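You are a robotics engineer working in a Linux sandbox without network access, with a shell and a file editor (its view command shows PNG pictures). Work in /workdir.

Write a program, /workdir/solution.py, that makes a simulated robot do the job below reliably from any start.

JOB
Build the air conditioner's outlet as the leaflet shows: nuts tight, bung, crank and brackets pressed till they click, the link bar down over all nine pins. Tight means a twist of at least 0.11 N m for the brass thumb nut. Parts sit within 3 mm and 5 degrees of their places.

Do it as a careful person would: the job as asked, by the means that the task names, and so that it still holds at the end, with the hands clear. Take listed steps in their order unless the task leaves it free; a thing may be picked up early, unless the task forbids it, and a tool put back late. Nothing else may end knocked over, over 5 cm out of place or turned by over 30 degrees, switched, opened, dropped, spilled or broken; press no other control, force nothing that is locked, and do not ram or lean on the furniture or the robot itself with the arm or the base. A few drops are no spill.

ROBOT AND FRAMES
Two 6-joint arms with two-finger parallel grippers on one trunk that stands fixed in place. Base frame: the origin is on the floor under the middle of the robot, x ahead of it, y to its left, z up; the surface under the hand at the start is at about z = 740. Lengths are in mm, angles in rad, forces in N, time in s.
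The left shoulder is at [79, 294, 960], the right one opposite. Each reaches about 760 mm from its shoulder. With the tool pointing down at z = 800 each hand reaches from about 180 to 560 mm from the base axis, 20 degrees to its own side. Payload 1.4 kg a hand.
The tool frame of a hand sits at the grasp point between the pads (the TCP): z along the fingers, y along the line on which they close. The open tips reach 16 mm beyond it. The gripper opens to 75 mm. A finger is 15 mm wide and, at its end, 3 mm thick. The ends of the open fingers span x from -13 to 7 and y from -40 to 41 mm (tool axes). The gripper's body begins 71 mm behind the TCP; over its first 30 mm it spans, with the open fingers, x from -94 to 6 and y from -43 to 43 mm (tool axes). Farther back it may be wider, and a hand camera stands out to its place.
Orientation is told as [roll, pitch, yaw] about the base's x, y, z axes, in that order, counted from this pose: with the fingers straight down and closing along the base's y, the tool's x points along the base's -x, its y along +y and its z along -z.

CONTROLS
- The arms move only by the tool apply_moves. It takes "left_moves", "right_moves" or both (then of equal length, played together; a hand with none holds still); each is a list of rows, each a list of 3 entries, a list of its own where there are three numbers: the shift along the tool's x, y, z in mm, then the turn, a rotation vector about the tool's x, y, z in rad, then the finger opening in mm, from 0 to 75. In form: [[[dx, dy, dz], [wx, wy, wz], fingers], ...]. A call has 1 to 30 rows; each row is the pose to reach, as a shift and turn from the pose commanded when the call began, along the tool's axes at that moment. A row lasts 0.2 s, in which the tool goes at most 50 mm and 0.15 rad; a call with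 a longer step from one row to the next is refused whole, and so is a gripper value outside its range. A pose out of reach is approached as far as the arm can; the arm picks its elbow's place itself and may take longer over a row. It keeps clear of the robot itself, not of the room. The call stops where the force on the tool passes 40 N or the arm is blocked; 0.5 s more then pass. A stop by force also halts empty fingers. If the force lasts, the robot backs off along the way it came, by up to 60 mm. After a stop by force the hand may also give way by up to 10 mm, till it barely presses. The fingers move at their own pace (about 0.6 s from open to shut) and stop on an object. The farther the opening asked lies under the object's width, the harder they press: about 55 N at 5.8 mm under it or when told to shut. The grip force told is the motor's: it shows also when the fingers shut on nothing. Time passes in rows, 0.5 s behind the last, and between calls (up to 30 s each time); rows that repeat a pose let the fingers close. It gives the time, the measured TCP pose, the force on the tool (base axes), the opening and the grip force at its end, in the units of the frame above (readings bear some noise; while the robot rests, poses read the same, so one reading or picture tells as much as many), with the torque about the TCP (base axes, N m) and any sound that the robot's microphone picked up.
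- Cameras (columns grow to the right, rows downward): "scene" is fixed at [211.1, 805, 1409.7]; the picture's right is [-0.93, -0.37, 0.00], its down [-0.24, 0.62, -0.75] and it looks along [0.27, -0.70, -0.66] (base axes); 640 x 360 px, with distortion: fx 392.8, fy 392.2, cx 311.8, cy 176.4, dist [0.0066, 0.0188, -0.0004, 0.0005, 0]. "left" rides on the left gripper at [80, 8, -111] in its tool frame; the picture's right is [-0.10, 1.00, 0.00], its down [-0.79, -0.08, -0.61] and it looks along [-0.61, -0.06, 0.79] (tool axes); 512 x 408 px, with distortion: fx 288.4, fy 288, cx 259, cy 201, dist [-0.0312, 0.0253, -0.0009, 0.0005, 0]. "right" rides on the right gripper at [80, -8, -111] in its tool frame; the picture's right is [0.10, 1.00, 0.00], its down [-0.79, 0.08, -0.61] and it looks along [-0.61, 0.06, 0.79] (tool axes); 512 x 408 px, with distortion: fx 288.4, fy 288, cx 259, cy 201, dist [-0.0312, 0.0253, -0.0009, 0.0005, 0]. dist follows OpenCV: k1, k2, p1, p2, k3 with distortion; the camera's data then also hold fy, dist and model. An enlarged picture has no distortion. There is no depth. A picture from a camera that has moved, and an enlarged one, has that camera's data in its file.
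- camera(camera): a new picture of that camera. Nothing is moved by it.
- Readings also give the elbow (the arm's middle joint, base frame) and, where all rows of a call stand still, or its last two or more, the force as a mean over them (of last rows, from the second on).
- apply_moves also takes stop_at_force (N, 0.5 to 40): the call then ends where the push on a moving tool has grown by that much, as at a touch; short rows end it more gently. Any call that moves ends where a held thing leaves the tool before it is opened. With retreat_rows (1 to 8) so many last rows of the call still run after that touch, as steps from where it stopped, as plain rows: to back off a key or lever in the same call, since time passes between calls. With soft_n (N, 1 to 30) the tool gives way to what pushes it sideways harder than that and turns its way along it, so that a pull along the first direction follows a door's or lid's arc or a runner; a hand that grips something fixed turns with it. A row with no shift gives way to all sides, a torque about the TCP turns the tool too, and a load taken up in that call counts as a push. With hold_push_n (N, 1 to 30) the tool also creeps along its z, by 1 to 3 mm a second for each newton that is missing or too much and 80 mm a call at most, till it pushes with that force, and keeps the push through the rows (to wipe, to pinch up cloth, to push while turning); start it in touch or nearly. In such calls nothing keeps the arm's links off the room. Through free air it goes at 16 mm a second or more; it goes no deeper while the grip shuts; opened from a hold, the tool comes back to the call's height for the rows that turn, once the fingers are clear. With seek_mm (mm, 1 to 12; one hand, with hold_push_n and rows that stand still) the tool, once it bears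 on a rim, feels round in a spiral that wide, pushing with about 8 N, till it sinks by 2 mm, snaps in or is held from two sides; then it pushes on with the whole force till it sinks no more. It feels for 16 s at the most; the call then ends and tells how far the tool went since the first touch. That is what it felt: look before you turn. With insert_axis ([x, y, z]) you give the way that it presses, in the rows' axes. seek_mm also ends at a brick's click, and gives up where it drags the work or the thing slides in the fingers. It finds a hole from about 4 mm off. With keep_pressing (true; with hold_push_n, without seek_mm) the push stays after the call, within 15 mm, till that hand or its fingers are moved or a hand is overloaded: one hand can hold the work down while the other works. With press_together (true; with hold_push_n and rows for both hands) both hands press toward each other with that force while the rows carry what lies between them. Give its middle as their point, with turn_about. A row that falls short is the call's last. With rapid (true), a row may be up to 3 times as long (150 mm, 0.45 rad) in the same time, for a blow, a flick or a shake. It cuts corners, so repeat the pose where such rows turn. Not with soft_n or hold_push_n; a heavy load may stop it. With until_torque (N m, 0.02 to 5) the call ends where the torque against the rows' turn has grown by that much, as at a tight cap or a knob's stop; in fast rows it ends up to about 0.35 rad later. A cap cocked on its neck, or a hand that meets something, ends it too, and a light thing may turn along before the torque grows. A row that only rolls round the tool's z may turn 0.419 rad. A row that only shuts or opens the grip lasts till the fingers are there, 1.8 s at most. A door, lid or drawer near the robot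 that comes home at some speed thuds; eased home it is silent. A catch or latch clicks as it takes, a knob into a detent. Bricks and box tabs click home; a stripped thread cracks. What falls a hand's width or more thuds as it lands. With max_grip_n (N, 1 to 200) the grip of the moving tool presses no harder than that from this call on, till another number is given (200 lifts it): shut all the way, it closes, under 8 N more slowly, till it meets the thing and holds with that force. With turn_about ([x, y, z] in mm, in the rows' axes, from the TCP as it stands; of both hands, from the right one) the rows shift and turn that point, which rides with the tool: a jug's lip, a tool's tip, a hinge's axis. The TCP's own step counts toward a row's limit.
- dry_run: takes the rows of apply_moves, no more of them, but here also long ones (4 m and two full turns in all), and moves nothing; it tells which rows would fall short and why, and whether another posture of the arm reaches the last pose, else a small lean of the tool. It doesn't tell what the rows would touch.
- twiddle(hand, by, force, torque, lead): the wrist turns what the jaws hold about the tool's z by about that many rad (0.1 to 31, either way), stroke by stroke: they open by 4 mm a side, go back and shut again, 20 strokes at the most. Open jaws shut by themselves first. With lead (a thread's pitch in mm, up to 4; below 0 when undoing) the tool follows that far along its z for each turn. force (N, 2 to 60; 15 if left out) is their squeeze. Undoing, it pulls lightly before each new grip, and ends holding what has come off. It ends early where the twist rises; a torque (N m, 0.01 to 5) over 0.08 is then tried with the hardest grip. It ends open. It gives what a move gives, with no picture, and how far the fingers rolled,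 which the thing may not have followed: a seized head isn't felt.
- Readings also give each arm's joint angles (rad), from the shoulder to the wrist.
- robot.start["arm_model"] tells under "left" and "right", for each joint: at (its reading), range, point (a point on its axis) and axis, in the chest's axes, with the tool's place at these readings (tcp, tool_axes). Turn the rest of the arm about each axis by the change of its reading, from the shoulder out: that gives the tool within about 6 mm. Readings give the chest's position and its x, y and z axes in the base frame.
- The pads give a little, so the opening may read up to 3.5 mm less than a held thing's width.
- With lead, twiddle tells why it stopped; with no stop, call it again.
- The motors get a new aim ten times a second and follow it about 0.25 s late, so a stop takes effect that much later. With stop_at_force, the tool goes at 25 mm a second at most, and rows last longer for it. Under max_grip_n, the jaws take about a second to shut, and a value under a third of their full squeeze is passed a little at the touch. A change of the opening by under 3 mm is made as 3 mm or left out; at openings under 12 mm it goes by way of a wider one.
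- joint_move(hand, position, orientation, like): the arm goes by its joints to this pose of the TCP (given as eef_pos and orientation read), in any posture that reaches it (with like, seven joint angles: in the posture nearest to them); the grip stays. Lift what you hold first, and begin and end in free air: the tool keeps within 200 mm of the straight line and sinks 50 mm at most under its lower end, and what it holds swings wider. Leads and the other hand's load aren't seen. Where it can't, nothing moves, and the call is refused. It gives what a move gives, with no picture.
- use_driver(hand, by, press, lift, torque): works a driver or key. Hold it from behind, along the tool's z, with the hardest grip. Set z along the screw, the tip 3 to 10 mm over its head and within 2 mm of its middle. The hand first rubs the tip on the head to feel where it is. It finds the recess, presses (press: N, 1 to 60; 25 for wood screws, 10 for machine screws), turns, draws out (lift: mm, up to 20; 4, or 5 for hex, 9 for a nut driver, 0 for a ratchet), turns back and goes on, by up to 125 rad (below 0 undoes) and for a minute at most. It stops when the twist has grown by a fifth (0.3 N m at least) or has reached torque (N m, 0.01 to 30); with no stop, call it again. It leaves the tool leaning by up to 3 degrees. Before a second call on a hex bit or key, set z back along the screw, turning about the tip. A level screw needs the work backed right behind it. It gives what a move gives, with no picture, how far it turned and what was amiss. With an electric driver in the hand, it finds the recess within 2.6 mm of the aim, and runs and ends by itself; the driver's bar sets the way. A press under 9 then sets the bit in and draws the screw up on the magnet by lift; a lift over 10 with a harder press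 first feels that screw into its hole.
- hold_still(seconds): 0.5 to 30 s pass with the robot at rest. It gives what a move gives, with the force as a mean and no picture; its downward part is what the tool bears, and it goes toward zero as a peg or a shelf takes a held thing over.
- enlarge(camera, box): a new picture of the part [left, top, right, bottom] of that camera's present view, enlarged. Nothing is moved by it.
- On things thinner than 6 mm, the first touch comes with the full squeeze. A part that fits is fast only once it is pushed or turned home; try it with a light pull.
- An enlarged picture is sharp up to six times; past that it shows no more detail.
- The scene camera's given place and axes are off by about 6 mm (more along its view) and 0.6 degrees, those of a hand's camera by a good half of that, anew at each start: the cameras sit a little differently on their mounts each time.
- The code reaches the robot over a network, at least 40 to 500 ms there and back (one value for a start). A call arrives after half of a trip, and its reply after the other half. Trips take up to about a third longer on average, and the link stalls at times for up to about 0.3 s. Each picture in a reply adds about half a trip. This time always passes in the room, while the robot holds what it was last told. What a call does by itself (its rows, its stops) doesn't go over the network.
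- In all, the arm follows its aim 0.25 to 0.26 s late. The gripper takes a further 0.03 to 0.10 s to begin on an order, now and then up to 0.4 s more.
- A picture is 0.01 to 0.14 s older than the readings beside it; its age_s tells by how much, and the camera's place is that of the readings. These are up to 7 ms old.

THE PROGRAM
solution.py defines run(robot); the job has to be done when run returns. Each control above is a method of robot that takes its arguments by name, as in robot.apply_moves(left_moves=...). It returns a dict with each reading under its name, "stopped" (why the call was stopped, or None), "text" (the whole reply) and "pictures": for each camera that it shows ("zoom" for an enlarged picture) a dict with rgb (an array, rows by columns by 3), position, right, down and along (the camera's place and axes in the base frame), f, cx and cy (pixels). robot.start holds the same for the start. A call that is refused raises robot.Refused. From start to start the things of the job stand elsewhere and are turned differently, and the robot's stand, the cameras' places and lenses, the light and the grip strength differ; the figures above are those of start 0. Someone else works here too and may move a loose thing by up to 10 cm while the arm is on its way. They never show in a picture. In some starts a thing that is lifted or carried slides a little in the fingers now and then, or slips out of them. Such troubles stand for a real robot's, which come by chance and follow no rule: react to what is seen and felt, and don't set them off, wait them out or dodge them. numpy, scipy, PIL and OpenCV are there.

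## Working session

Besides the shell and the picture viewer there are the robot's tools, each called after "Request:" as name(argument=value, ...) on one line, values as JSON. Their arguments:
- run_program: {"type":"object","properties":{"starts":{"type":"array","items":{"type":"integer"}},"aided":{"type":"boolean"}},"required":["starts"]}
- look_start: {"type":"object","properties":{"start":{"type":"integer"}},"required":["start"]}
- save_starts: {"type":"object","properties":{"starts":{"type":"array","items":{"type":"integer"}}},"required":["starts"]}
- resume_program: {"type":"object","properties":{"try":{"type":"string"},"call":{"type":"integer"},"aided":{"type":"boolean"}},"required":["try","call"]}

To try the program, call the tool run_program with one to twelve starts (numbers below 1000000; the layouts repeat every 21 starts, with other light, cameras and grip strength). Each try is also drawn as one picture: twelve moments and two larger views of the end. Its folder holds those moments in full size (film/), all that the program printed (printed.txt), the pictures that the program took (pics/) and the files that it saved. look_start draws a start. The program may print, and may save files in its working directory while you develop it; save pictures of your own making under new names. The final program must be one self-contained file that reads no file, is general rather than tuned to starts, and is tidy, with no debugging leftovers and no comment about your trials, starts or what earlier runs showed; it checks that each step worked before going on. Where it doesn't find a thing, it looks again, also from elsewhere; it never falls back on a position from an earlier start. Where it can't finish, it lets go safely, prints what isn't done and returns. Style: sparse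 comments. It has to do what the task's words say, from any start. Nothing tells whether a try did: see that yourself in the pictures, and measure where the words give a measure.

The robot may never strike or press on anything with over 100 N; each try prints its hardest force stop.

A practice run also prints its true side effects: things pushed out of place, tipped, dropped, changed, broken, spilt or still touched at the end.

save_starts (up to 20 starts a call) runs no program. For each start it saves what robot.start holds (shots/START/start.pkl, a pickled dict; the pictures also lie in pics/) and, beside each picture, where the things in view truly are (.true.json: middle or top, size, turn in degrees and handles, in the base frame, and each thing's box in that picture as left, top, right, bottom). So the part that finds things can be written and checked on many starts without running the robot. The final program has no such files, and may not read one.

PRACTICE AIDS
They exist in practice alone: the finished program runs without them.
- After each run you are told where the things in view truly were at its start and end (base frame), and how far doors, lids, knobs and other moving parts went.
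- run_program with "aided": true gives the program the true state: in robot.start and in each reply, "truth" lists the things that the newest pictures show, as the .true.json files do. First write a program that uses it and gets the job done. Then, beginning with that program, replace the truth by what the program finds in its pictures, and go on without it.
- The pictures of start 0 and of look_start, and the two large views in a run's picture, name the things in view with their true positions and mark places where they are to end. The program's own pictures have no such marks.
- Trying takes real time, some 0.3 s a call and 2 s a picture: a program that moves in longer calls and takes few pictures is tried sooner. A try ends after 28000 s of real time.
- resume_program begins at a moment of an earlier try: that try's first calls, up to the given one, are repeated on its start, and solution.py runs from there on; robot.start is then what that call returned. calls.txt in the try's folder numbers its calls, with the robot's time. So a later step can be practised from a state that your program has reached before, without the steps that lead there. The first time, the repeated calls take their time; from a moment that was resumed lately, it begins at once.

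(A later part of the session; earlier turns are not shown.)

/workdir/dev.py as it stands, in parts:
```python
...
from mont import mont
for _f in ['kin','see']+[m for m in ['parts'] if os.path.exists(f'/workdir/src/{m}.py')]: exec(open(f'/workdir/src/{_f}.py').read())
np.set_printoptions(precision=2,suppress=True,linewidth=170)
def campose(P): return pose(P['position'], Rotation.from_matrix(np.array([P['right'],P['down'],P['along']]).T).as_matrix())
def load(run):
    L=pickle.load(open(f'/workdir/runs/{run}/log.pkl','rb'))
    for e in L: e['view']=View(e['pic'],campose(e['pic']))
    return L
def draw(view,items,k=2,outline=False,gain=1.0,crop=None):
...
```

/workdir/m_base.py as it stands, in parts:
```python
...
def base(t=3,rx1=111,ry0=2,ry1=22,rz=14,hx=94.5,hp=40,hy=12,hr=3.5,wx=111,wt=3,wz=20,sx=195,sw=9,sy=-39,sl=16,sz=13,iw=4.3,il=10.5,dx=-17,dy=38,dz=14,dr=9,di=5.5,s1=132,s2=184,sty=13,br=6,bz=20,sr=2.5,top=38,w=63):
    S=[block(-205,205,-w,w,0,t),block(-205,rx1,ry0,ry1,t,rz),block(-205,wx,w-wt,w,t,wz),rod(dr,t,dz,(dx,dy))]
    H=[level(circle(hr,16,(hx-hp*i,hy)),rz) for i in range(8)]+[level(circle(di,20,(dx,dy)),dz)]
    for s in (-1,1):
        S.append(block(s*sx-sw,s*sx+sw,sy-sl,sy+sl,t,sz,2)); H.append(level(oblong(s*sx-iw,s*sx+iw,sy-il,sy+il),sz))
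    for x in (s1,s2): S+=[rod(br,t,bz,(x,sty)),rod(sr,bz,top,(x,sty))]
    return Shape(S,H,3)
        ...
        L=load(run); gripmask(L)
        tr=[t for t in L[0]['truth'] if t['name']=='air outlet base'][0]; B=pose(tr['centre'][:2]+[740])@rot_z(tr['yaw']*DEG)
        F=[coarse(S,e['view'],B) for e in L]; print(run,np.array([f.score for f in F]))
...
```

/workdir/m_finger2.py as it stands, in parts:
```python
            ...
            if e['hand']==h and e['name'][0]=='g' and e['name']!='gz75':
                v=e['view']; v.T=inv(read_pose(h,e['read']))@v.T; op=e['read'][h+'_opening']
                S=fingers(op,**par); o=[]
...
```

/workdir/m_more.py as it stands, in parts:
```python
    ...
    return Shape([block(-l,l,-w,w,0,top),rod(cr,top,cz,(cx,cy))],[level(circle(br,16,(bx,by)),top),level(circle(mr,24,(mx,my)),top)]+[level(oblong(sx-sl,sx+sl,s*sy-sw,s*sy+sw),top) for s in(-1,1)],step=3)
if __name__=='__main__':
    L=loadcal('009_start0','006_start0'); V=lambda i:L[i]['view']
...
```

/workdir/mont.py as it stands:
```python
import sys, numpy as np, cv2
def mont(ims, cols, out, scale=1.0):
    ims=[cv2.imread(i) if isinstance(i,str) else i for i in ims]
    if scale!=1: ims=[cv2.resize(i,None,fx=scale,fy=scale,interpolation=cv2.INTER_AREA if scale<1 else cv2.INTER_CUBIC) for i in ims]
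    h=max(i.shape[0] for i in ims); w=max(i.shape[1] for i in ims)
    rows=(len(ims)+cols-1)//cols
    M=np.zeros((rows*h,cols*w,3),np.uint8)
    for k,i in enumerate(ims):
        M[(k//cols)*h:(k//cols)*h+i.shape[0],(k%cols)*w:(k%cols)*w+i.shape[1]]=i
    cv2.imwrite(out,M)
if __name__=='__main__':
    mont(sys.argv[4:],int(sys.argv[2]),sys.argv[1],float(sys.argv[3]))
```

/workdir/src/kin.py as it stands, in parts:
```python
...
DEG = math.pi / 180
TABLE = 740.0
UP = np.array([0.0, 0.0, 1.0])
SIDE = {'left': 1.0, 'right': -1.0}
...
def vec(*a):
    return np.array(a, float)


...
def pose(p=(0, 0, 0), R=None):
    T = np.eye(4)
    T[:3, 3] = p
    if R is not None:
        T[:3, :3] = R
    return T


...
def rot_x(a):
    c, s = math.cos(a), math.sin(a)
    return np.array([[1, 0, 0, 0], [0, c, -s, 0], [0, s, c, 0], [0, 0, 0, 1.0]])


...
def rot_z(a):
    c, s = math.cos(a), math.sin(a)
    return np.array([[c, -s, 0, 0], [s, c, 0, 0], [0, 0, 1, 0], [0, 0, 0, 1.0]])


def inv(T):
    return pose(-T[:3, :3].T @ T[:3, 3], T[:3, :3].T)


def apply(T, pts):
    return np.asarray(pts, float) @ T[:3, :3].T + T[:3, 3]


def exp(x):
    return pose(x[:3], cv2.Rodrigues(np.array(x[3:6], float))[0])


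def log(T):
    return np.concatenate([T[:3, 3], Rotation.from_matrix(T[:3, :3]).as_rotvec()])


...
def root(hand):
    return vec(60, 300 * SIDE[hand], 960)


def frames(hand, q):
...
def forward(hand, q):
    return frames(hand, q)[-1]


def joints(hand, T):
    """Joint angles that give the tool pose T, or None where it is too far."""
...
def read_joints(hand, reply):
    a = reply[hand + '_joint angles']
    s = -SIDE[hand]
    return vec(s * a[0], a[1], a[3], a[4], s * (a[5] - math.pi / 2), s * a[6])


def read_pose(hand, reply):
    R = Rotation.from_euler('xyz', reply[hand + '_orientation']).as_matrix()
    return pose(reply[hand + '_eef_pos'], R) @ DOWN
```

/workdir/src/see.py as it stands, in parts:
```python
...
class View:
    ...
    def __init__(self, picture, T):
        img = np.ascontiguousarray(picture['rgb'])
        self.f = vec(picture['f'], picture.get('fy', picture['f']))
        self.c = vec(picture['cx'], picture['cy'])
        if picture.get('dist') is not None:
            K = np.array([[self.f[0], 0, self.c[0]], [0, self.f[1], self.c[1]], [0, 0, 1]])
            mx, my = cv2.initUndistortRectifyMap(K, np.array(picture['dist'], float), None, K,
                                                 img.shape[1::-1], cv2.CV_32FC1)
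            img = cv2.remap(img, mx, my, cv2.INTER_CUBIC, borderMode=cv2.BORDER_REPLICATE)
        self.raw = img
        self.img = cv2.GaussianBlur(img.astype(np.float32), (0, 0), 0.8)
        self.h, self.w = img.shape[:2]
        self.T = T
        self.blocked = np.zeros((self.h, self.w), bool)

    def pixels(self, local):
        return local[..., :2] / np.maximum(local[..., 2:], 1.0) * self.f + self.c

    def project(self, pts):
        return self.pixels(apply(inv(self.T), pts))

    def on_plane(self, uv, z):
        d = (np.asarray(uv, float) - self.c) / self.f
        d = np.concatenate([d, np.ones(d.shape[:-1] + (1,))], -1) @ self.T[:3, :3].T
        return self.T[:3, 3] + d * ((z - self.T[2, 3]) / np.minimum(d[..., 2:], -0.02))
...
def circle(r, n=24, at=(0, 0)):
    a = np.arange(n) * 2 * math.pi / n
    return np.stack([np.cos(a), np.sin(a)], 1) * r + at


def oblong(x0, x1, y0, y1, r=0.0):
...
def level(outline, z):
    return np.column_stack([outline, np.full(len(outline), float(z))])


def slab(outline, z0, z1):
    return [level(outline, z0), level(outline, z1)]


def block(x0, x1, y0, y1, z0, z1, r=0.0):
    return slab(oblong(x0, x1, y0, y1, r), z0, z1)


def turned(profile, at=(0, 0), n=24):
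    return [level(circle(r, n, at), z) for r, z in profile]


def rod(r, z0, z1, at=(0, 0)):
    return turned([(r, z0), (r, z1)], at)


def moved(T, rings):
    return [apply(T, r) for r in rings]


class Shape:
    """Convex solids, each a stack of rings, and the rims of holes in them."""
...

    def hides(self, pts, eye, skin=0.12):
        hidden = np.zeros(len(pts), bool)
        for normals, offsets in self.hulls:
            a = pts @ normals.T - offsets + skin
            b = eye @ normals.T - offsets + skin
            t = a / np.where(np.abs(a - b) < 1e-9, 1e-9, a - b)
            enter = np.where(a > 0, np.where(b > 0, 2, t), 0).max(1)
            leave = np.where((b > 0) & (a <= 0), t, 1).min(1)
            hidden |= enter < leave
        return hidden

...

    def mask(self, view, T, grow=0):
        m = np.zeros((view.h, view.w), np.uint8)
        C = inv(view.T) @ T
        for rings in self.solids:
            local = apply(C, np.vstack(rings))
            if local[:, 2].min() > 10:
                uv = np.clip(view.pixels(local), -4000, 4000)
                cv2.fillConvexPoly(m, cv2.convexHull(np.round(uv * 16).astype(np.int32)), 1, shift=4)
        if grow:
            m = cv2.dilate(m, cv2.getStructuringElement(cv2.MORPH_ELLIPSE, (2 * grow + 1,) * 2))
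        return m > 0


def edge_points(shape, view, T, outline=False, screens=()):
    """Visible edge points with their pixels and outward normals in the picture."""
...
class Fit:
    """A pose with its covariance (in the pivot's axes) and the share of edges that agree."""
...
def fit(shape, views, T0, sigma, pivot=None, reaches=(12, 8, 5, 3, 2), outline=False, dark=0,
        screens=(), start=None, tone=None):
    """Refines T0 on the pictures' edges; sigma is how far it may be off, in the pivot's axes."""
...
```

```bash
cd /workdir
cat > src/parts.py <<'E'


# ---------------------------------------------------------------- what the things look like

ACROSS = rot_z(math.pi / 2) @ rot_x(math.pi / 2)
RAIL_Y, RAIL_TOP = 13.0, 15.0
VANE_X = [-185.0 + 40 * i for i in range(8)]
STUD_X = (132.0, 184.0)
MOTOR_X = 158.0
DRAIN = (-20.0, 42.0)
SOCKETS = ((-195.0, -39.0), (195.0, -39.0))
BAR_HOLES = [-171.5 + 40 * i for i in range(8)] + [171.5]
VANE_NESTS = [(x, y) for x in (-120, -40, 40, 120) for y in (-22, 22)]


def base_shape():
    solids = [block(-205, 205, -63, 63, 3, 4), block(-205, 112, 2, 24, 4, RAIL_TOP),
              block(-205, 112, 59.7, 63, 4, 22), rod(9.05, 4, 13, DRAIN)]
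    holes = [level(circle(4, 16, (x, RAIL_Y)), RAIL_TOP) for x in VANE_X] + [level(circle(4.9, 20, DRAIN), 13)]
    for x, y in SOCKETS:
        solids.append(block(x - 9, x + 9, y - 16, y + 16, 4, 15, 2))
        holes.append(level(oblong(x - 4.3, x + 4.3, y - 10.3, y + 10.3), 15))
    for x in STUD_X:
        solids += [rod(6, 4, 22, (x, RAIL_Y)), turned([(2.7, 22), (2.7, 36), (1.6, 38)], (x, RAIL_Y))]
    return Shape(solids, holes, 2.5)


def vane_shape():
    blade = np.array([[21.4, 12.2], [21.4, 55.7], [1.9, 55.7], [-22.8, 43.7], [-24.85, 39.5], [-24.85, 19.2],
                      [-19.9, 12.2]])
    return Shape([turned([(2.6, 0), (3.73, 1.3), (3.73, 10)]), rod(9, 10, 12), moved(ACROSS, slab(blade, -1.16, 1.16)),
                  rod(4.6, 51.7, 55.8, (0, 17)), turned([(2.18, 55.8), (2.18, 64.1), (0.5, 67)], (0, 17))], step=1.2)


def crank_shape():
    return Shape([rod(6.5, 0, 35), block(-4.7, 4.7, 0, 21.6, 29.2, 34.99, 4),
                  turned([(2.2, 35), (2.2, 43), (0.6, 46)], (0, 17))], step=1)


def bracket_shape():
    tenon = [level(oblong(-2.8, 2.8, -8.8, 8.8), 0), level(oblong(-4, 4, -10, 10), 1.6),
             level(oblong(-4, 4, -10, 10), 10.3)]
    return Shape([tenon, block(-5.9, 5.9, -15, 15, 10.3, 22.8), block(-5.9, 5.9, 5.4, 15, 22.8, 35),
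                  block(-5.9, 5.9, -15, -5.4, 22.8, 35)], step=1)


def motor_shape():
    round_end, square_end = oblong(-33, 33, -6.9, 6.9, 6), oblong(-33, 33, -6.9, 6.9, 3)
    plate = np.vstack([round_end[:5], square_end[5:15], round_end[15:]])
    return Shape([rod(14.1, 0, 18.2), slab(plate, 18.2, 19.4), rod(4.4, 19.4, 20.5),
                  turned([(2.5, 20.5), (2.5, 30.4), (1.9, 31)])],
                 [level(circle(3.3, 16, (x, 0)), 19.4) for x in (-26, 26)], step=1)


def bung_shape():
    return Shape([turned([(3.6, 0), (4.6, 1), (4.6, 6.9)]), turned([(8.5, 6.9), (8.5, 17), (7.5, 18)])], step=1)


def nut_shape():
    return Shape([rod(6.2, 0, 4.6), turned([(9.9, 4.6), (9.9, 13.2), (9.1, 14)])], [level(circle(2.8, 16), 14)], step=1)


def bar_shape():
    blocks = [block(x - 11.7, x + 11.7, -6.9, 6.9, 4.9, 10.6) for x in (-111.5, -31.5, 48.5)]
    return Shape([block(-180, 180, -7, 7, 0, 4.9, 3.5)] + blocks,
                 [level(circle(2.93, 16, (x, 0)), 4.9) for x in BAR_HOLES])


def louvre_shape():
    y = np.linspace(1, -1, 9)
    section = np.vstack([np.column_stack([21 * y, 1.1 + 7.5 * (1 - y * y)]), [[-21, 0], [21, 0]]])
    return Shape([moved(ACROSS, slab(section, -186, 186)), block(186, 203, -5, 5, 0, 6), block(-203, -186, -5, 5, 0, 6)])


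def rack_shape():
    return Shape([block(-150, 150, -62, 62, 0, 7.5)] + [block(x - 2.5, x + 2.5, -60, 60, 7.5, 18) for x in (-120, 120)],
                 step=4)


def vane_block_shape():
    return Shape([block(-150, 150, -45, 45, 0, 15)], [level(circle(4.4, 16, p), 15) for p in VANE_NESTS], step=3)


def parts_block_shape():
    holes = [circle(5.5, 16, (-115, 25)), circle(14.6, 24, (46, 0))]
    holes += [oblong(104.5, 125.5, y - 4.5, y + 4.5) for y in (-25, 25)]
    return Shape([block(-150, 150, -51.5, 51.5, 0, 15), rod(2.3, 15, 25, (-115, -25))],
                 [level(h, 15) for h in holes], step=3)


def finger_solids(opening):
    """Each finger as tip, middle and root, in the tool's axes."""
    solids = []
    for side in (1, -1):
        def ring(z, x0, x1, y0, y1):
            return level(oblong(x0, x1, *sorted(side * (opening / 2 + 0.14 + y) for y in (y0, y1))), z)
        knee, middle = ring(-11.4, -26.2, 6.8, 0, 7.5), ring(-33, -49.1, 7.3, 2.6, 16)
        solids += [[knee, ring(15, -6.3, 7, 0, 2.7), ring(16, -3.1, 5.6, 0, 2.4)], [middle, knee],
                   [ring(-54, -84, 7.5, 4, 25), middle]]
    return solids


def gripper_solids(opening):
    reach = max(opening / 2 + 28, 44)
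    return finger_solids(opening) + [block(-96, 8, -reach, reach, -72, -52), block(-96, 8, -46, 46, -92, -72)]
E
cat > src/belief.py <<'E'


# ---------------------------------------------------------------- where the hands and things truly are

MM_DEG = vec(1, 1, 1, DEG, DEG, DEG)
LINK_MASS = (1.0, 1.0, 0.4, 0.35, 0.9)
LINK_CENTRE = ((0, 0, 132), (-50, 0, 120), (0, 0, 60), (0, 0, 20), (15, 0, 70))
JOINT_AXIS = (2, 1, 1, 1, 0, 2)


def joint_lines(hand, q):
    F = frames(hand, q)
    return F, np.array([f[:3, 3] for f in F[:6]]), np.array([f[:3, k] for f, k in zip(F, JOINT_AXIS)])


def weight_torque(hand, q):
    F, points, axes = joint_lines(hand, q)
    torque = np.zeros(6)
    for i, (mass, centre) in enumerate(zip(LINK_MASS, LINK_CENTRE)):
        arm = apply(F[i + 1], centre) - points[:i + 2]
        torque[:i + 2] += 9.81e-3 * mass * (arm[:, 0] * axes[:i + 2, 1] - arm[:, 1] * axes[:i + 2, 0])
    return torque


def about(point, x):
    """A small motion x, given in the room's axes about point."""
    return pose(point) @ exp(x) @ pose(-point)


class Belief:
    """One Kalman filter over the joints' errors, the camera mounts and the poses of the things.

    A joint's error is an offset, a sag under weight, a once-a-turn ripple and a local rest that
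    fades as the arm moves on."""

    SIZE = 39
    LOCAL, ROOT, MOUNT = slice(24, 30), slice(30, 33), slice(33, 39)
    LOCAL_SPREAD = vec(0.08, 0.08, 0.1, 0.2, 0.2, 0.2) * DEG
    MEAN = np.concatenate([vec(0, 0.5, -3, 2, 0, 0, 0, 0, 0.3, 0.8, 0.5, 0) * DEG, np.zeros(27)])
    SPREAD = np.concatenate([vec(1, 1.5, 2, 2.5, 1.5, 3, 0, 0.15, 0.3, 0.6, 0.8, 2) * DEG, np.full(12, 0.4 * DEG),
                             LOCAL_SPREAD, vec(1, 1, 1), vec(2.5, 2.5, 2.5, 0.3, 0.3, 0.3) * MM_DEG])

    def __init__(self, mounts):
        self.told = mounts
        self.first = {hand: i * self.SIZE for i, hand in enumerate(SIDE)}
        self.x = np.tile(self.MEAN, 2)
        self.P = np.diag(np.tile(self.SPREAD, 2) ** 2)
        self.q = {hand: np.zeros(6) for hand in SIDE}
        self.things = []

    def part(self, hand, which=slice(0, SIZE)):
        return slice(self.first[hand] + which.start, self.first[hand] + which.stop)

    def fade(self, hand, q):
        return math.exp(-np.linalg.norm(q - self.q[hand]) / 0.6)

    def terms(self, hand, q):
        return np.array([np.ones(6), weight_torque(hand, q), np.sin(q), np.cos(q), np.full(6, self.fade(hand, q))])

    def error(self, hand, q):
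        """The true tool pose in the axes of the pose that is read."""
        x = self.x[self.part(hand)]
        dq = (self.terms(hand, q) * x[:30].reshape(5, 6)).sum(0)
        return inv(forward(hand, q)) @ pose(x[self.ROOT]) @ forward(hand, q + dq)

    def mount(self, hand):
        return exp(self.x[self.part(hand, self.MOUNT)]) @ self.told[hand]

    def camera(self, view):
        return view.read @ self.error(view.hand, view.q) @ self.mount(view.hand)

    def move_to(self, hand, q):
        keep = self.fade(hand, q) * 0.98
        k = self.part(hand, self.LOCAL)
        self.x[k] *= keep
        self.P[k] *= keep
        self.P[:, k] *= keep
        self.P[k, k] += np.diag(self.LOCAL_SPREAD ** 2) * (1 - keep ** 2)
        self.q[hand] = q

    def slot(self, thing):
        i = 2 * self.SIZE + 6 * self.things.index(thing)
        return slice(i, i + 6)

    def put(self, thing, T, spread):
        """Forgets what was known of the thing's pose."""
        if thing not in self.things:
            self.things.append(thing)
            self.P = np.pad(self.P, (0, 6))
        k = self.slot(thing)
        self.P[k] = 0
        self.P[:, k] = 0
        thing.T = T
        self.loosen(thing, spread)

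    def loosen(self, thing, spread):
        k = self.slot(thing)
        self.P[k, k] += np.diag((np.asarray(spread) * MM_DEG) ** 2)

    def seen_motion(self, view, thing):
        """How the thing moves before the camera as each unknown changes."""
        F, points, axes = joint_lines(view.hand, view.q)
        p, R = thing.T[:3, 3], F[6][:3, :3]
        joint = np.vstack([np.cross(axes, p - points).T, axes.T])
        arm = np.zeros((6, self.SIZE))
        arm[:, :30] = np.hstack([joint * t for t in self.terms(view.hand, view.q)])
        arm[:3, self.ROOT] = np.eye(3)
        arm[:, self.MOUNT] = np.block([[R, np.cross(R.T, p - F[6][:3, 3]).T], [np.zeros((3, 3)), R]])
        J = np.zeros((6, len(self.P)))
        J[:, self.part(view.hand)] = -arm
        J[:, self.slot(thing)] = np.eye(6)
        return J

    def learn(self, J, S, motion, cov):
        K = self.P @ J.T @ np.linalg.inv(S)
        step = K @ motion
        self.P -= K @ (S - cov) @ K.T
        self.P = (self.P + self.P.T) / 2
        self.x += step[:len(self.x)]
        for thing in self.things:
            thing.T = about(thing.T[:3, 3], step[self.slot(thing)]) @ thing.T

    def match(self, view, thing, screens=()):
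        """Fits the thing in the picture; the result goes to accept if it is good."""
        view.T = self.camera(view)
        J = self.seen_motion(view, thing)
        ray = thing.T[:3, 3] - view.T[:3, 3]
        S = J @ self.P @ J.T + np.diag((thing.kind.blur * MM_DEG) ** 2)
        S[:3, :3] += np.outer(ray, ray) * thing.kind.scale_blur ** 2
        pivot = pose(R=thing.T[:3, :3].T)
        found = locate(thing.kind.shape, view, thing.T, S, pivot, dark=thing.kind.dark, screens=screens)
        found.update = J, S, log(inv(thing.T @ pivot) @ found.T @ pivot), found.cov
        return found

    def accept(self, view, found):
        self.learn(*found.update)
        view.T = self.camera(view)

    def match_fingers(self, hand, views):
        """Finds the camera's true mount from the fingers in its pictures."""
        J = np.zeros((6, len(self.P)))
        J[:, self.part(hand, self.MOUNT)] = -np.eye(6)
        for view in views:
            tips = Shape([s for s in finger_solids(view.opening) if s[0][0, 2] > -40], step=1.5)
            tips.keep((tips.points[:, 2] > -28) & (np.abs(tips.points[:, 2] + 11.4) > 0.05))
            view.T = self.mount(hand)
            S = J @ self.P @ J.T + np.diag((0.08 * MM_DEG) ** 2)
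            found = locate(tips, view, np.eye(4), S, np.eye(4), dark=1, outline=True)
            if found.score < 0.5:
                return False
            self.learn(J, S, log(found.T), found.cov)
        return True
E
python - <<'E'
s=open('src/see.py').read()
s=s.replace('''    def hides(self, pts''','''    def keep(self, which):
        for name in ('of', 'at', 'tangent', 'points', 'length', 'n1', 'n2', 'rim', 'crease'):
            setattr(self, name, getattr(self, name)[which])

    def hides(self, pts''')
s=s.replace('''    def mask(self, view, T, grow=0):
        m = np.zeros((view.h, view.w), np.uint8)
        C = inv(view.T) @ T
        for rings in self.solids:
            local = apply(C, np.vstack(rings))
            if local[:, 2].min() > 10:
                uv = np.clip(view.pixels(local), -4000, 4000)
                cv2.fillConvexPoly(m, cv2.convexHull(np.round(uv * 16).astype(np.int32)), 1, shift=4)
        if grow:
            m = cv2.dilate(m, cv2.getStructuringElement(cv2.MORPH_ELLIPSE, (2 * grow + 1,) * 2))
        return m > 0
''','''
def disc(r):
    return cv2.getStructuringElement(cv2.MORPH_ELLIPSE, (2 * int(r) + 1,) * 2)


def silhouette(solids, view, T, grow=0):
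    m = np.zeros((view.h, view.w), np.uint8)
    C = inv(view.T) @ T
    for rings in solids:
        local = apply(C, np.vstack(rings))
        if local[:, 2].min() > 10:
            uv = np.clip(view.pixels(local), -8000, 8000)
            cv2.fillConvexPoly(m, cv2.convexHull(np.round(uv * 16).astype(np.int32)), 1, shift=4)
    return (cv2.dilate(m, disc(grow)) if grow else m) > 0
''')
s=s.replace('''        self.blocked = np.zeros((self.h, self.w), bool)
''','''        self.blocked = np.zeros((self.h, self.w), bool)
        self._grain = None

    def grain(self):
        """The edges' directions as doubled angles, nearly regardless of their contrast."""
        if self._grain is None:
            gx, gy = (cv2.Sobel(self.img, cv2.CV_32F, *d, scale=1 / 8) for d in ((1, 0), (0, 1)))
            xx, yy, xy = (gx * gx).mean(2), (gy * gy).mean(2), (gx * gy).mean(2)
            self._grain = np.dstack([xx - yy, 2 * xy]) / (xx + yy + 9)[..., None]
        return self._grain * ~self.blocked[..., None]
''')
s+='''

def locate(shape, view, T, cov, pivot, **how):
    """Like fit, but first slides the model over the picture as far as cov allows."""
    k, uv, n, length, contour = edge_points(shape, view, T, how.get('outline', False), how.get('screens', ()))
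    if len(k) < 8:
        return Fit(T, cov, 0.0, 0.0)
    C = inv(view.T) @ T @ pivot
    pts = apply(inv(pivot), shape.points[k])
    nudges = np.diag(0.01 * MM_DEG)
    A = np.stack([(view.pixels(apply(C @ exp(d), pts)) - uv) / d.sum() for d in nudges], 2)
    mean = A.mean(0)
    spread = mean @ cov @ mean.T + np.eye(2)
    rest = math.sqrt(np.einsum('pik,kl,pil->p', A - mean, cov, A - mean).mean())
    reach = min(max(2.0 * rest + 2.5, 4.0), 22.0)
    starts = [T]
    far = int(min(3.5 * math.sqrt(np.linalg.eigvalsh(spread)[1]), 200))
    if far > 5:
        grain = np.pad(cv2.GaussianBlur(view.grain(), (0, 0), min(1 + 0.6 * rest, 6)), ((far, far), (far, far), (0, 0)))
        corner = np.round(uv).astype(int)
        angle = np.column_stack([n[:, 0] ** 2 - n[:, 1] ** 2, 2 * n[:, 0] * n[:, 1]])
        weight = length * np.where(contour | shape.rim[k], 1, 0.4)
        lo = corner.min(0)
        stencil = np.zeros(tuple(np.ptp(corner, axis=0)[::-1] + 1) + (2,), np.float32)
        np.add.at(stencil, tuple((corner - lo).T[::-1]), angle * (weight / weight.sum())[:, None])
        window = grain[lo[1]:lo[1] + len(stencil) + 2 * far, lo[0]:lo[0] + stencil.shape[1] + 2 * far]
        worth = cv2.matchTemplate(np.ascontiguousarray(window, np.float32), stencil, cv2.TM_CCORR)
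        d = np.stack(np.meshgrid(*[np.arange(-far, far + 1.0)] * 2), -1)
        worth *= np.exp(-np.einsum('abi,ij,abj->ab', d, np.linalg.inv(spread), d) / 40).astype(np.float32)
        peaks = np.argwhere((worth == cv2.dilate(worth, disc(4))) & (worth >= 0.6 * worth.max()))
        peaks = sorted(map(tuple, peaks), key=lambda p: -worth[p])[:4]
        gain = cov @ mean.T @ np.linalg.inv(spread)
        starts = [T @ pivot @ exp(gain @ d[p]) @ inv(pivot) for p in peaks] or starts
    reaches = [r for r in (22, 15, 10, 7, 4.5) if r < 0.8 * reach]
    fits = [fit(shape, [view], T, cov, pivot, [reach] + reaches + [3, 2], start=s, **how) for s in starts]
    return max(fits, key=lambda f: f.score * f.amount ** 0.3)
'''
open('src/see.py','w').write(s)
k=open('src/kin.py').read()
k=k.replace("UP = np.array([0.0, 0.0, 1.0])","MM_DEG = np.array([1, 1, 1, DEG, DEG, DEG])\nUP = np.array([0.0, 0.0, 1.0])")
k+='''

def camera_pose(picture):
    axes = np.array([picture['right'], picture['down'], picture['along']]).T
    return pose(picture['position'], Rotation.from_matrix(axes).as_matrix())
'''
open('src/kin.py','w').write(k)
b=open('src/belief.py').read().replace("MM_DEG = vec(1, 1, 1, DEG, DEG, DEG)\n",""); open('src/belief.py','w').write(b)
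d=open('dev.py').read().replace("for m in ['parts'] if","for m in ['parts','belief'] if"); open('dev.py','w').write(d)
E
cat > t_belief.py <<'E'
from dev import *
import time
class Kind:
    def __init__(s,shape,blur,scale_blur=0,dark=0): s.shape=shape; s.blur=np.array(blur); s.scale_blur=scale_blur; s.dark=dark
class Thing:
    def __init__(s,kind): s.kind=kind
BASE=Kind(base_shape(),(.15,.15,.15,.05,.05,.03))
def prep(run):
    L=load(run); told={}
    for e in L:
        h=e['hand']; v=e['view']; v.hand=h
        if h not in told: told[h]=inv(read_pose(h,e['read']))@campose(e['pic'])
        v.read=campose(e['pic'])@inv(told[h]); v.q=read_joints(h,e['read']); v.opening=e['read'][h+'_opening']
    return L,told
def block_view(B,v):
    v.T=B.mount(v.hand); v.blocked=silhouette(gripper_solids(v.opening),v,np.eye(4),3)
if __name__=='__main__':
  for run in sys.argv[1:]:
    L,told=prep(run); B=Belief(told)
    for h in SIDE:
        V=[e['view'] for e in L if e['hand']==h and e['name'] in('g75','gz75','gz20')]
        print(h,B.match_fingers(h,V),B.x[B.part(h,B.MOUNT)]/MM_DEG)
    tr=[t for t in L[0]['truth'] if t['name']=='air outlet base'][0]; base=Thing(BASE); B.put(base,pose(tr['centre'][:2]+[740])@rot_z(tr['yaw']*DEG),(1,1,.2,.05,.05,1))
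    out=[]
    for i,e in enumerate(L):
        v=e['view']
        if v.opening<5: continue
        block_view(B,v); B.move_to(v.hand,v.q); t=time.time(); f=B.match(v,base)
        if f.amount>10:
            out.append('%d:%.2f/%d %.1fs [%.1f %.2f]'%(i,f.score,f.amount,time.time()-t,np.linalg.norm(f.update[2][:3]),np.linalg.norm(f.update[2][3:])/DEG))
            if f.score>.5: B.accept(v,f)
    print(' '.join(out))
  ims=[]
  for i in (0,5,6,12):
    v=L[i]['view']; v.T=B.camera(v); im=draw(v,[(BASE.shape,base.T)],1,gain=1.5); im[v.blocked]=im[v.blocked]//2+np.array([80,0,0],np.uint8); ims.append(im)
  mont(ims,4,'v/a.png',.8)
E
python t_belief.py 008_start0 008_start3 008_start5
```

```text
left True [ 0.53 -2.82 -0.78  0.03 -0.03  0.02]
right True [-2.06  0.54  0.59 -0.06  0.01  0.07]
0:0.99/218 0.1s [10.6 1.76] 1:0.97/283 0.0s [4.1 0.20] 2:0.79/147 0.0s [0.3 0.21] 3:0.88/140 0.0s [0.4 0.08] 4:0.98/286 0.0s [0.4 0.05] 5:1.00/183 0.0s [0.4 0.17] 6:0.97/289 0.0s [0.6 0.08] 7:0.99/192 0.0s [0.4 0.18] 10:0.99/79 0.0s [3.5 0.23] 11:1.00/151 0.0s [1.0 0.11] 12:0.99/155 0.0s [5.5 0.61] 13:0.98/167 0.1s [4.3 0.37] 14:0.97/18 0.0s [8.6 0.79] 17:0.98/193 0.2s [8.3 0.99] 18:0.98/217 0.0s [3.7 0.24] 19:0.96/91 0.0s [0.6 0.12] 20:0.95/166 0.0s [0.2 0.13] 21:0.98/212 0.0s [0.7 0.08] 22:0.97/171 0.0s [0.5 0.07] 23:0.98/221 0.0s [0.5 0.05] 24:0.96/194 0.0s [0.4 0.05] 27:0.93/69 0.0s [1.2 0.13] 28:0.94/85 0.0s [2.0 0.23] 29:1.00/182 0.1s [3.3 0.34] 30:0.98/105 0.0s [2.5 0.25]
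left True [ 4.33  3.2  -1.32  0.1  -0.02 -0.18]
right True [ 1.44 -2.64  1.07  0.11 -0.23 -0.41]
0:0.98/185 0.1s [7.4 0.85] 1:0.99/194 0.0s [4.6 0.18] 2:0.64/187 0.0s [0.6 0.31] 3:0.73/149 0.0s [0.4 0.14] 4:0.98/201 0.0s [0.5 0.09] 5:0.73/260 0.0s [0.6 0.21] 6:0.98/206 0.0s [0.3 0.06] 7:0.70/255 0.0s [0.5 0.08] 10:0.99/35 0.0s [2.0 0.13] 11:0.93/100 0.1s [0.8 0.09] 12:0.99/177 0.1s [4.2 0.44] 13:0.97/139 0.1s [3.1 0.27] 17:0.98/180 0.1s [15.0 2.66] 18:0.97/214 0.0s [4.0 0.34] 19:0.93/174 0.0s [0.6 0.18] 20:0.74/184 0.0s [0.2 0.06] 21:0.97/223 0.0s [0.4 0.06] 22:0.78/223 0.0s [0.6 0.15] 23:0.98/223 0.0s [1.1 0.15] 24:0.76/211 0.0s [0.3 0.05] 27:0.99/51 0.1s [2.9 0.26] 28:0.98/127 0.0s [1.7 0.20] 29:0.99/152 0.1s [2.9 0.31] 30:0.97/160 0.1s [1.1 0.29]
left True [ 1.44  1.83  1.54 -0.1   0.18 -0.26]
right True [ 0.33 -1.74  3.39  0.03  0.2  -0.06]
0:0.98/239 0.1s [13.5 1.98] 1:0.97/308 0.0s [3.7 0.09] 2:0.66/168 0.0s [0.2 0.21] 3:0.87/142 0.0s [0.6 0.24] 4:0.97/311 0.0s [0.8 0.13] 5:0.98/206 0.0s [0.4 0.17] 6:0.97/313 0.0s [0.3 0.08] 7:0.98/210 0.0s [0.5 0.18] 10:0.99/107 0.1s [2.6 0.25] 11:0.98/163 0.1s [0.4 0.05] 12:0.98/157 0.1s [5.1 0.57] 13:0.97/171 0.1s [4.7 0.42] 14:0.97/28 0.0s [7.5 0.69] 17:0.97/200 0.1s [12.5 1.76] 18:0.98/240 0.0s [5.7 0.21] 19:0.94/56 0.0s [0.5 0.08] 20:0.91/206 0.0s [0.3 0.22] 21:0.98/248 0.0s [0.5 0.05] 22:0.95/174 0.0s [0.4 0.03] 23:0.98/242 0.0s [0.4 0.02] 24:0.95/178 0.0s [0.5 0.05] 27:0.98/81 0.0s [5.6 0.52] 28:0.97/89 0.1s [2.7 0.29] 29:1.00/164 0.1s [4.3 0.46] 30:0.97/115 0.1s [3.3 0.37]
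```

View /workdir/v/a.png

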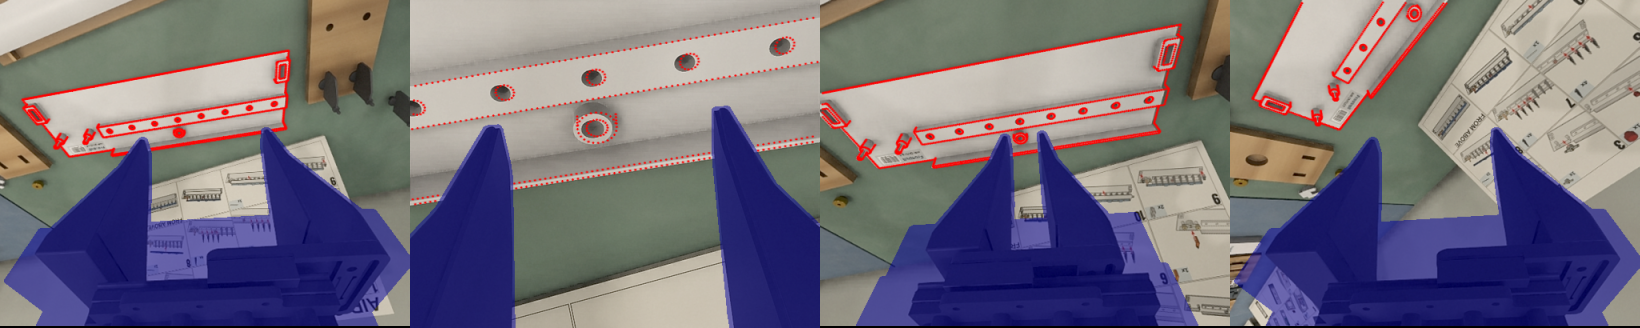

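```bash
cd /workdir; cat > t_prior.py <<'E'
from t_belief import *
from scipy.optimize import least_squares
D=[]
if not os.path.exists('obs.pkl'):
  for run in [f'008_start{i}' for i in range(10)]+[f'006_start{i}' for i in (0,1,3,8)]:
    L,told=prep(run); B=Belief(told)
    for h in SIDE:
        V=[e['view'] for e in L if e['hand']==h and e['name'] in('g75','gz75','gz20')] or [e['view'] for e in L if e['hand']==h and e['view'].opening>5][:4]
        ok=B.match_fingers(h,V)
    tr=[t for t in L[0]['truth'] if t['name']=='air outlet base'][0]; base=Thing(BASE); T0=pose(tr['centre'][:2]+[740])@rot_z(tr['yaw']*DEG); B.put(base,T0,(.3,.3,.2,.05,.05,.3))
    obs=[]
    for i,e in enumerate(L):
        v=e['view']
        if e['pic'].get('dist') is None or e['name'] in('g45','g20','g0'): continue
        block_view(B,v); B.move_to(v.hand,v.q); f=B.match(v,base)
        if f.amount>70 and f.score>.8:
            B.accept(v,f); g=fit(BASE.shape,[v],base.T,(20,20,20,8,8,8),inv(base.T)@v.T@inv(B.mount(v.hand)),(3,2,2))
            obs.append((v.hand,v.q,v.read,T0@inv(g.T)@v.T@inv(B.mount(v.hand)),g.cov))
    D.append((run,obs)); print(run,ok,len(obs))
  pickle.dump(D,open('obs.pkl','wb'))
D=pickle.load(open('obs.pkl','rb'))
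# joint-space residuals
for run,obs in D[:3]:
    for h,q,R,T,c in obs: print(run,h[0],q,(joints(h,T)-joints(h,R))/DEG,weight_torque(h,q)[1:])
E
python t_prior.py
```

```text
008_start0 True 11
008_start1 True 11
008_start2 True 9
008_start3 True 10
008_start4 True 12
008_start5 True 12
008_start6 True 11
008_start7 True 8
008_start8 True 12
008_start9 True 10
006_start0 True 44
006_start1 True 44
006_start3 True 44
006_start8 True 44
008_start0 l [-0.41  0.39  1.34  1.24 -0.04 -0.23] [ 0.38  2.65 -3.82  4.02 -0.37 -0.81] [ 8.6   5.49  0.18 -0.    0.  ]
008_start0 l [-0.47  0.64  1.27  1.06 -0.05 -0.29] [ 0.88  2.67 -4.14  4.37 -0.23 -0.47] [10.41  5.52  0.18 -0.01  0.  ]
008_start0 l [-0.3   0.11  1.67  1.36 -0.01  0.4 ] [ 0.39  2.75 -3.22  3.14 -0.17 -0.91] [ 6.07  5.21 -0.12  0.05 -0.  ]
008_start0 l [-0.56  0.45  1.28  1.4  -0.24  0.84] [ 0.89  3.42 -4.93  4.39  0.   -0.45] [ 8.79  5.25 -0.06  0.26 -0.02]
008_start0 l [-0.67  0.74  0.78  1.22 -0.27  0.2 ] [ 1.08  4.39 -7.21  5.76  0.32 -0.06] [11.13  5.64  0.6   0.19 -0.04]
008_start0 l [-0.21  0.36  1.31  1.23  0.    0.82] [ 0.4   3.15 -4.39  4.15  0.08 -0.89] [ 8.49  5.62  0.35  0.09 -0.02]
008_start0 r [0.4  0.41 1.33 1.24 0.03 0.22] [-0.12  2.69 -4.21  3.9   0.61  0.29] [ 8.71  5.5   0.19  0.01 -0.  ]
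008_start0 r [0.47 0.65 1.27 1.05 0.05 0.29] [-0.49  2.09 -3.34  3.35  0.59  0.03] [10.43  5.52  0.18  0.01 -0.  ]
008_start0 r [ 0.57  0.43  1.31  1.39  0.25 -0.84] [-0.41  2.22 -3.32  3.22  0.57  0.14] [ 8.65  5.25 -0.06 -0.26  0.02]
008_start0 r [ 0.66  0.72  0.8   1.21  0.27 -0.21] [-0.55  3.75 -6.26  4.87  0.4  -0.16] [11.04  5.66  0.6  -0.19  0.04]
008_start0 r [ 0.21  0.36  1.31  1.22 -0.01 -0.82] [-0.3   2.92 -4.33  3.83  0.25  0.17] [ 8.47  5.62  0.36 -0.09  0.02]
008_start1 l [-0.41  0.39  1.34  1.24 -0.04 -0.23] [ 0.72  3.23 -4.39  5.    0.08  1.1 ] [ 8.63  5.5   0.19 -0.01  0.  ]
008_start1 l [-0.47  0.65  1.25  1.07 -0.05 -0.29] [ 1.18  3.62 -5.62  6.03  0.32  1.49] [10.44  5.52  0.18 -0.01  0.  ]
008_start1 l [-0.3   0.1   1.67  1.37 -0.01  0.4 ] [ 0.56  3.08 -3.41  3.85  0.09  0.79] [ 6.04  5.2  -0.13  0.05 -0.  ]
008_start1 l [-0.57  0.43  1.3   1.39 -0.24  0.84] [ 1.36  3.18 -4.31  4.72  0.48  1.61] [ 8.66  5.25 -0.06  0.26 -0.02]
008_start1 l [-0.66  0.73  0.78  1.22 -0.27  0.21] [ 1.32  5.3  -8.79  7.61  0.7   1.59] [11.09  5.65  0.6   0.19 -0.04]
008_start1 l [-0.21  0.36  1.32  1.22  0.01  0.82] [ 0.72  4.42 -6.09  6.06  0.57  0.87] [ 8.5   5.62  0.35  0.09 -0.02]
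008_start1 r [0.41 0.4  1.33 1.24 0.04 0.23] [ 0.77  1.26 -2.57  2.24  1.38 -1.41] [8.67 5.49 0.18 0.   0.  ]
008_start1 r [0.47 0.65 1.25 1.07 0.05 0.29] [ 0.34  1.53 -3.05  2.7   1.33 -1.6 ] [10.46  5.51  0.17  0.    0.  ]
008_start1 r [ 0.56  0.43  1.31  1.38  0.24 -0.85] [ 0.77  1.08 -1.74  1.46  1.18 -1.36] [ 8.67  5.26 -0.06 -0.26  0.02]
008_start1 r [ 0.66  0.73  0.79  1.21  0.27 -0.21] [ 0.63  2.35 -4.14  2.92  1.49 -1.68] [11.1   5.66  0.59 -0.19  0.04]
008_start1 r [ 0.2   0.36  1.31  1.23 -0.01 -0.82] [ 1.28  1.6  -3.08  2.53  1.82 -0.84] [ 8.47  5.62  0.36 -0.09  0.02]
008_start2 l [-0.41  0.39  1.34  1.24 -0.04 -0.22] [-0.1  -2.07 -0.67  0.52 -0.82 -1.15] [ 8.62  5.49  0.18 -0.    0.  ]
008_start2 l [-0.47  0.65  1.26  1.07 -0.05 -0.29] [-0.54 -3.94  4.59 -3.71 -1.31 -1.31] [10.44  5.51  0.17 -0.01  0.  ]
008_start2 l [-0.57  0.44  1.3   1.4  -0.24  0.84] [-2.    0.05 -2.5   0.97 -2.   -3.79] [ 8.71  5.25 -0.07  0.26 -0.02]
008_start2 l [-0.66  0.73  0.78  1.22 -0.27  0.21] [-1.94  2.12 -5.83  2.53 -3.37 -3.84] [11.12  5.65  0.6   0.19 -0.04]
008_start2 l [-0.21  0.35  1.33  1.21  0.01  0.82] [-1.39 -1.17 -0.42 -0.48 -2.49 -3.18] [ 8.46  5.63  0.36  0.09 -0.02]
008_start2 r [0.41 0.39 1.34 1.24 0.03 0.23] [-1.55  4.21 -5.    5.48 -1.23 -3.32] [ 8.58  5.5   0.19  0.01 -0.  ]
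008_start2 r [ 0.57  0.43  1.3   1.39  0.24 -0.84] [-1.61  5.12 -7.27  7.3  -1.04 -3.02] [ 8.68  5.26 -0.06 -0.26  0.02]
008_start2 r [ 0.66  0.72  0.79  1.21  0.27 -0.21] [ -1.97   8.12 -13.64  10.85  -1.64  -3.73] [11.07  5.67  0.62 -0.19  0.04]
008_start2 r [ 0.2   0.35  1.34  1.21 -0.01 -0.82] [-1.07  5.87 -8.61  8.36 -1.44 -2.63] [ 8.45  5.63  0.35 -0.09  0.02]
```

```bash
cd /workdir; cat > t_prior2.py <<'E'
from dev import *
D=pickle.load(open('obs.pkl','rb'))
def feats(h,q):
    F,pts,ax=joint_lines(h,q); p=F[6][:3,3]; R=F[6][:3,:3]
    J=np.vstack([np.cross(ax,p-pts).T,ax.T])*DEG; Z=np.zeros((3,3))
    rootrot=np.vstack([np.cross(np.eye(3),p-root(h)).T,np.eye(3)])*DEG
    links=np.vstack([np.array([F[0][:3,0],F[1][:3,2],F[2][:3,2],F[2][:3,0],F[3][:3,2],F[0][:3,1]]).T,np.zeros((3,6))])
    out=dict(off=J,grav=J*weight_torque(h,q),sin=J*np.sin(q),cos=J*np.cos(q),rootT=np.vstack([np.eye(3),Z]),rootR=rootrot,toolT=np.vstack([R,Z]),toolR=np.vstack([Z,R*DEG]),links=links,
      sin2=J*np.sin(2*q),cos2=J*np.cos(2*q))
    W=np.block([[R.T,Z],[Z,R.T]])
    return {k:W@v for k,v in out.items()},W@J
SETS=[]
for run,obs in D:
    for h in SIDE:
        O=[o for o in obs if o[0]==h]
        SETS.append((run,h,[feats(h,o[1]) for o in O],[log(inv(o[2])@o[3]) for o in O],[o[4] for o in O]))
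def em(names,its=60,show=True):
    Phi=[np.vstack([np.hstack([f[0][n] for n in names]) for f in s[2]]) for s in SETS]; Y=[np.concatenate(s[3]) for s in SETS]
    m=Phi[0].shape[1]; mu=np.zeros(m); var=np.ones(m)*2.; loc=vec(.06,.06,.08,.12,.12,.12)
    from scipy.linalg import block_diag
    N=[block_diag(*[c+f[1]@np.diag(loc**2)@f[1].T for f,c in zip(s[2],s[4])]) for s in SETS]; Ni=[np.linalg.inv(n) for n in N]
    A=[p.T@n@p for p,n in zip(Phi,Ni)]; b=[p.T@n@y for p,n,y in zip(Phi,Ni,Y)]
    for it in range(its*5):
        C=[np.linalg.inv(a+np.diag(1/var)) for a in A]
        Hm=sum(a-a@c@a for a,c in zip(A,C))+np.eye(m)/25; gm=sum(bb-a@c@bb for a,c,bb in zip(A,C,b)); mu=np.linalg.solve(Hm,gm)
        M=[c@(bb-a@mu) for a,c,bb in zip(A,C,b)]
        var=np.mean([x*x+np.diag(c) for x,c in zip(M,C)],0)
    ll=0; chi=0
    for p,n,y in zip(Phi,N,Y):
        S=p@np.diag(var)@p.T+n; r=y-p@mu; x=r@np.linalg.solve(S,r); chi+=x; ll-=.5*(x+np.linalg.slogdet(S)[1])
    print(names,'ll %.0f chi %.2f'%(ll,chi/sum(map(len,Y))))
    if show:
        i=0
        for n in names:
            k=SETS[0][2][0][0][n].shape[1]; print('   ',n,'mean',mu[i:i+k],'sd',np.sqrt(var[i:i+k])); i+=k
    return M,mu
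if __name__=='__main__':
  em(['off','grav'],show=False); em(['off','grav','sin','cos'],show=False); em(['off','grav','rootT','rootR'],show=False); em(['off','grav','toolT','toolR'],show=False); em(['off','grav','links'],show=False)
  em(['off','grav','rootT','rootR','toolT','toolR','links'])
  em(['off','grav','rootT','rootR','toolT','toolR','links','sin','cos'])
E
python t_prior2.py
```

```text
['off', 'grav'] ll 1472 chi 3.39
['off', 'grav', 'sin', 'cos'] ll 2306 chi 2.34
['off', 'grav', 'rootT', 'rootR'] ll 3420 chi 1.22
['off', 'grav', 'toolT', 'toolR'] ll 2164 chi 2.47
['off', 'grav', 'links'] ll 2558 chi 2.20
['off', 'grav', 'rootT', 'rootR', 'toolT', 'toolR', 'links'] ll 3672 chi 0.89
    off mean [-0.03  0.03  0.22  1.32 -0.09  0.01] sd [0.3  0.13 0.06 1.83 1.16 2.18]
    grav mean [0.   0.04 0.03 0.37 0.68 0.39] sd [1.41 0.   0.01 0.02 0.04 0.65]
    rootT mean [6.16 0.62 0.85] sd [8.13 3.1  0.81]
    rootR mean [-0.03 -0.63 -0.03] sd [0.14 0.03 0.3 ]
    toolT mean [-0.7   0.34 -1.4 ] sd [0.7  0.6  0.12]
    toolR mean [ 0.03 -0.07 -0.25] sd [0.06 0.11 0.31]
    links mean [ 1.68 -0.4  -1.26  0.05  0.7  -0.68] sd [0.61 0.13 0.11 0.15 0.83 0.16]
['off', 'grav', 'rootT', 'rootR', 'toolT', 'toolR', 'links', 'sin', 'cos'] ll 3687 chi 0.86
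    off mean [-0.05  0.41 -0.38  0.87 -0.32 -0.01] sd [0.29 0.13 0.05 1.81 1.12 2.16]
    grav mean [ 0.   -0.07  0.21  0.2   0.73 -0.39] sd [1.41 0.   0.01 0.02 0.03 0.21]
    rootT mean [6.5  0.58 1.33] sd [8.18 3.07 0.56]
    rootR mean [-0.03 -0.58 -0.05] sd [0.17 0.03 0.29]
    toolT mean [-0.75  0.32 -1.46] sd [0.68 0.53 0.18]
    toolR mean [ 0.02 -0.05 -0.26] sd [0.07 0.11 0.4 ]
    links mean [ 1.36 -0.8  -1.11 -0.02  1.38 -0.61] sd [0.19 0.2  0.13 0.13 0.86 0.16]
    sin mean [ 0.01  1.01 -0.34  0.39  0.06 -0.05] sd [0.15 0.01 0.02 0.04 0.02 0.04]
    cos mean [ 0.03  0.02 -0.14  0.46  0.24  0.03] sd [0.04 0.04 0.01 0.03 0.3  0.01]
```

```bash
cd /workdir; cat > t_prior3.py <<'E'
from t_prior2 import *
em(['off','grav','rootT','rootR','links'],show=False)
em(['off','grav','rootT','rootR','toolT'],show=False)
M,mu=em(['off','grav','rootT','rootR','toolT','links'])
M=np.array(M)+mu
X=np.column_stack([M[:,3:6],np.ones(len(M))])
for j,n in ((12,'x'),(13,'y'),(14,'z')):
    c,*_=np.linalg.lstsq(X,M[:,j],rcond=None); print(n,c,'res',(M[:,j]-X@c).std())
for s,m in list(zip(SETS,M))[-10:]: print(s[0],s[1][0],m[:6],m[12:18])
E
python t_prior3.py
```

```text
['off', 'grav', 'rootT', 'rootR', 'links'] ll 3428 chi 1.21
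['off', 'grav', 'rootT', 'rootR', 'toolT'] ll 3618 chi 0.97
['off', 'grav', 'rootT', 'rootR', 'toolT', 'links'] ll 3627 chi 0.96
    off mean [-0.04  0.21 -0.    1.27 -0.07 -0.25] sd [0.3  0.1  0.05 1.85 1.15 2.2 ]
    grav mean [0.   0.04 0.06 0.33 0.84 0.24] sd [1.41 0.   0.01 0.04 0.15 0.84]
    rootT mean [6.02 0.65 0.51] sd [8.14 3.11 1.  ]
    rootR mean [-0.04 -0.74 -0.04] sd [0.09 0.04 0.3 ]
    toolT mean [-0.68  0.53 -1.13] sd [0.69 0.61 0.14]
    links mean [ 1.47 -0.26 -1.25  0.01  0.12 -0.62] sd [0.95 0.11 0.16 0.13 0.9  0.2 ]
x [ 4.3  -0.09 -0.16  1.06] res 1.0362607601274656
y [ 0.42  1.29 -0.77  0.03] res 1.5921159754912402
z [-0.26 -0.13 -0.02  0.84] res 0.38604684819752133
008_start9 l [ 0.16  0.18 -0.01 -1.16  0.55 -2.45] [-4.34  2.13  0.74 -0.02 -0.74  0.16]
008_start9 r [ 0.03  0.21 -0.    2.45  0.52 -1.97] [11.77  3.96  0.88 -0.04 -0.74  0.03]
006_start0 l [-0.1   0.27 -0.01  2.85  0.37 -1.49] [14.23  3.76  0.09  0.04 -0.73 -0.1 ]
006_start0 r [0.1  0.26 0.01 1.9  0.26 0.61] [10.22 -1.55  0.42 -0.07 -0.72  0.1 ]
006_start1 l [-0.17  0.29 -0.01  4.03  0.46 -0.05] [18.36  4.85 -0.1  -0.02 -0.72 -0.17]
006_start1 r [ 0.11  0.16 -0.02  0.62  0.87 -1.66] [ 2.36  3.39  0.45 -0.1  -0.75  0.11]
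006_start3 l [ 0.16  0.22 -0.    0.79  1.47  0.34] [ 3.62  1.24  0.87  0.05 -0.74  0.16]
006_start3 r [0.19 0.12 0.01 0.49 1.41 2.02] [ 4.35 -0.15  0.08 -0.06 -0.75  0.19]
006_start8 l [-0.49  0.27 -0.02  2.92 -1.32  0.83] [15.91  2.09  0.21 -0.14 -0.71 -0.49]
006_start8 r [-0.3   0.17  0.02  1.48 -1.09 -4.11] [ 9.43  3.3   0.37 -0.13 -0.74 -0.3 ]
```

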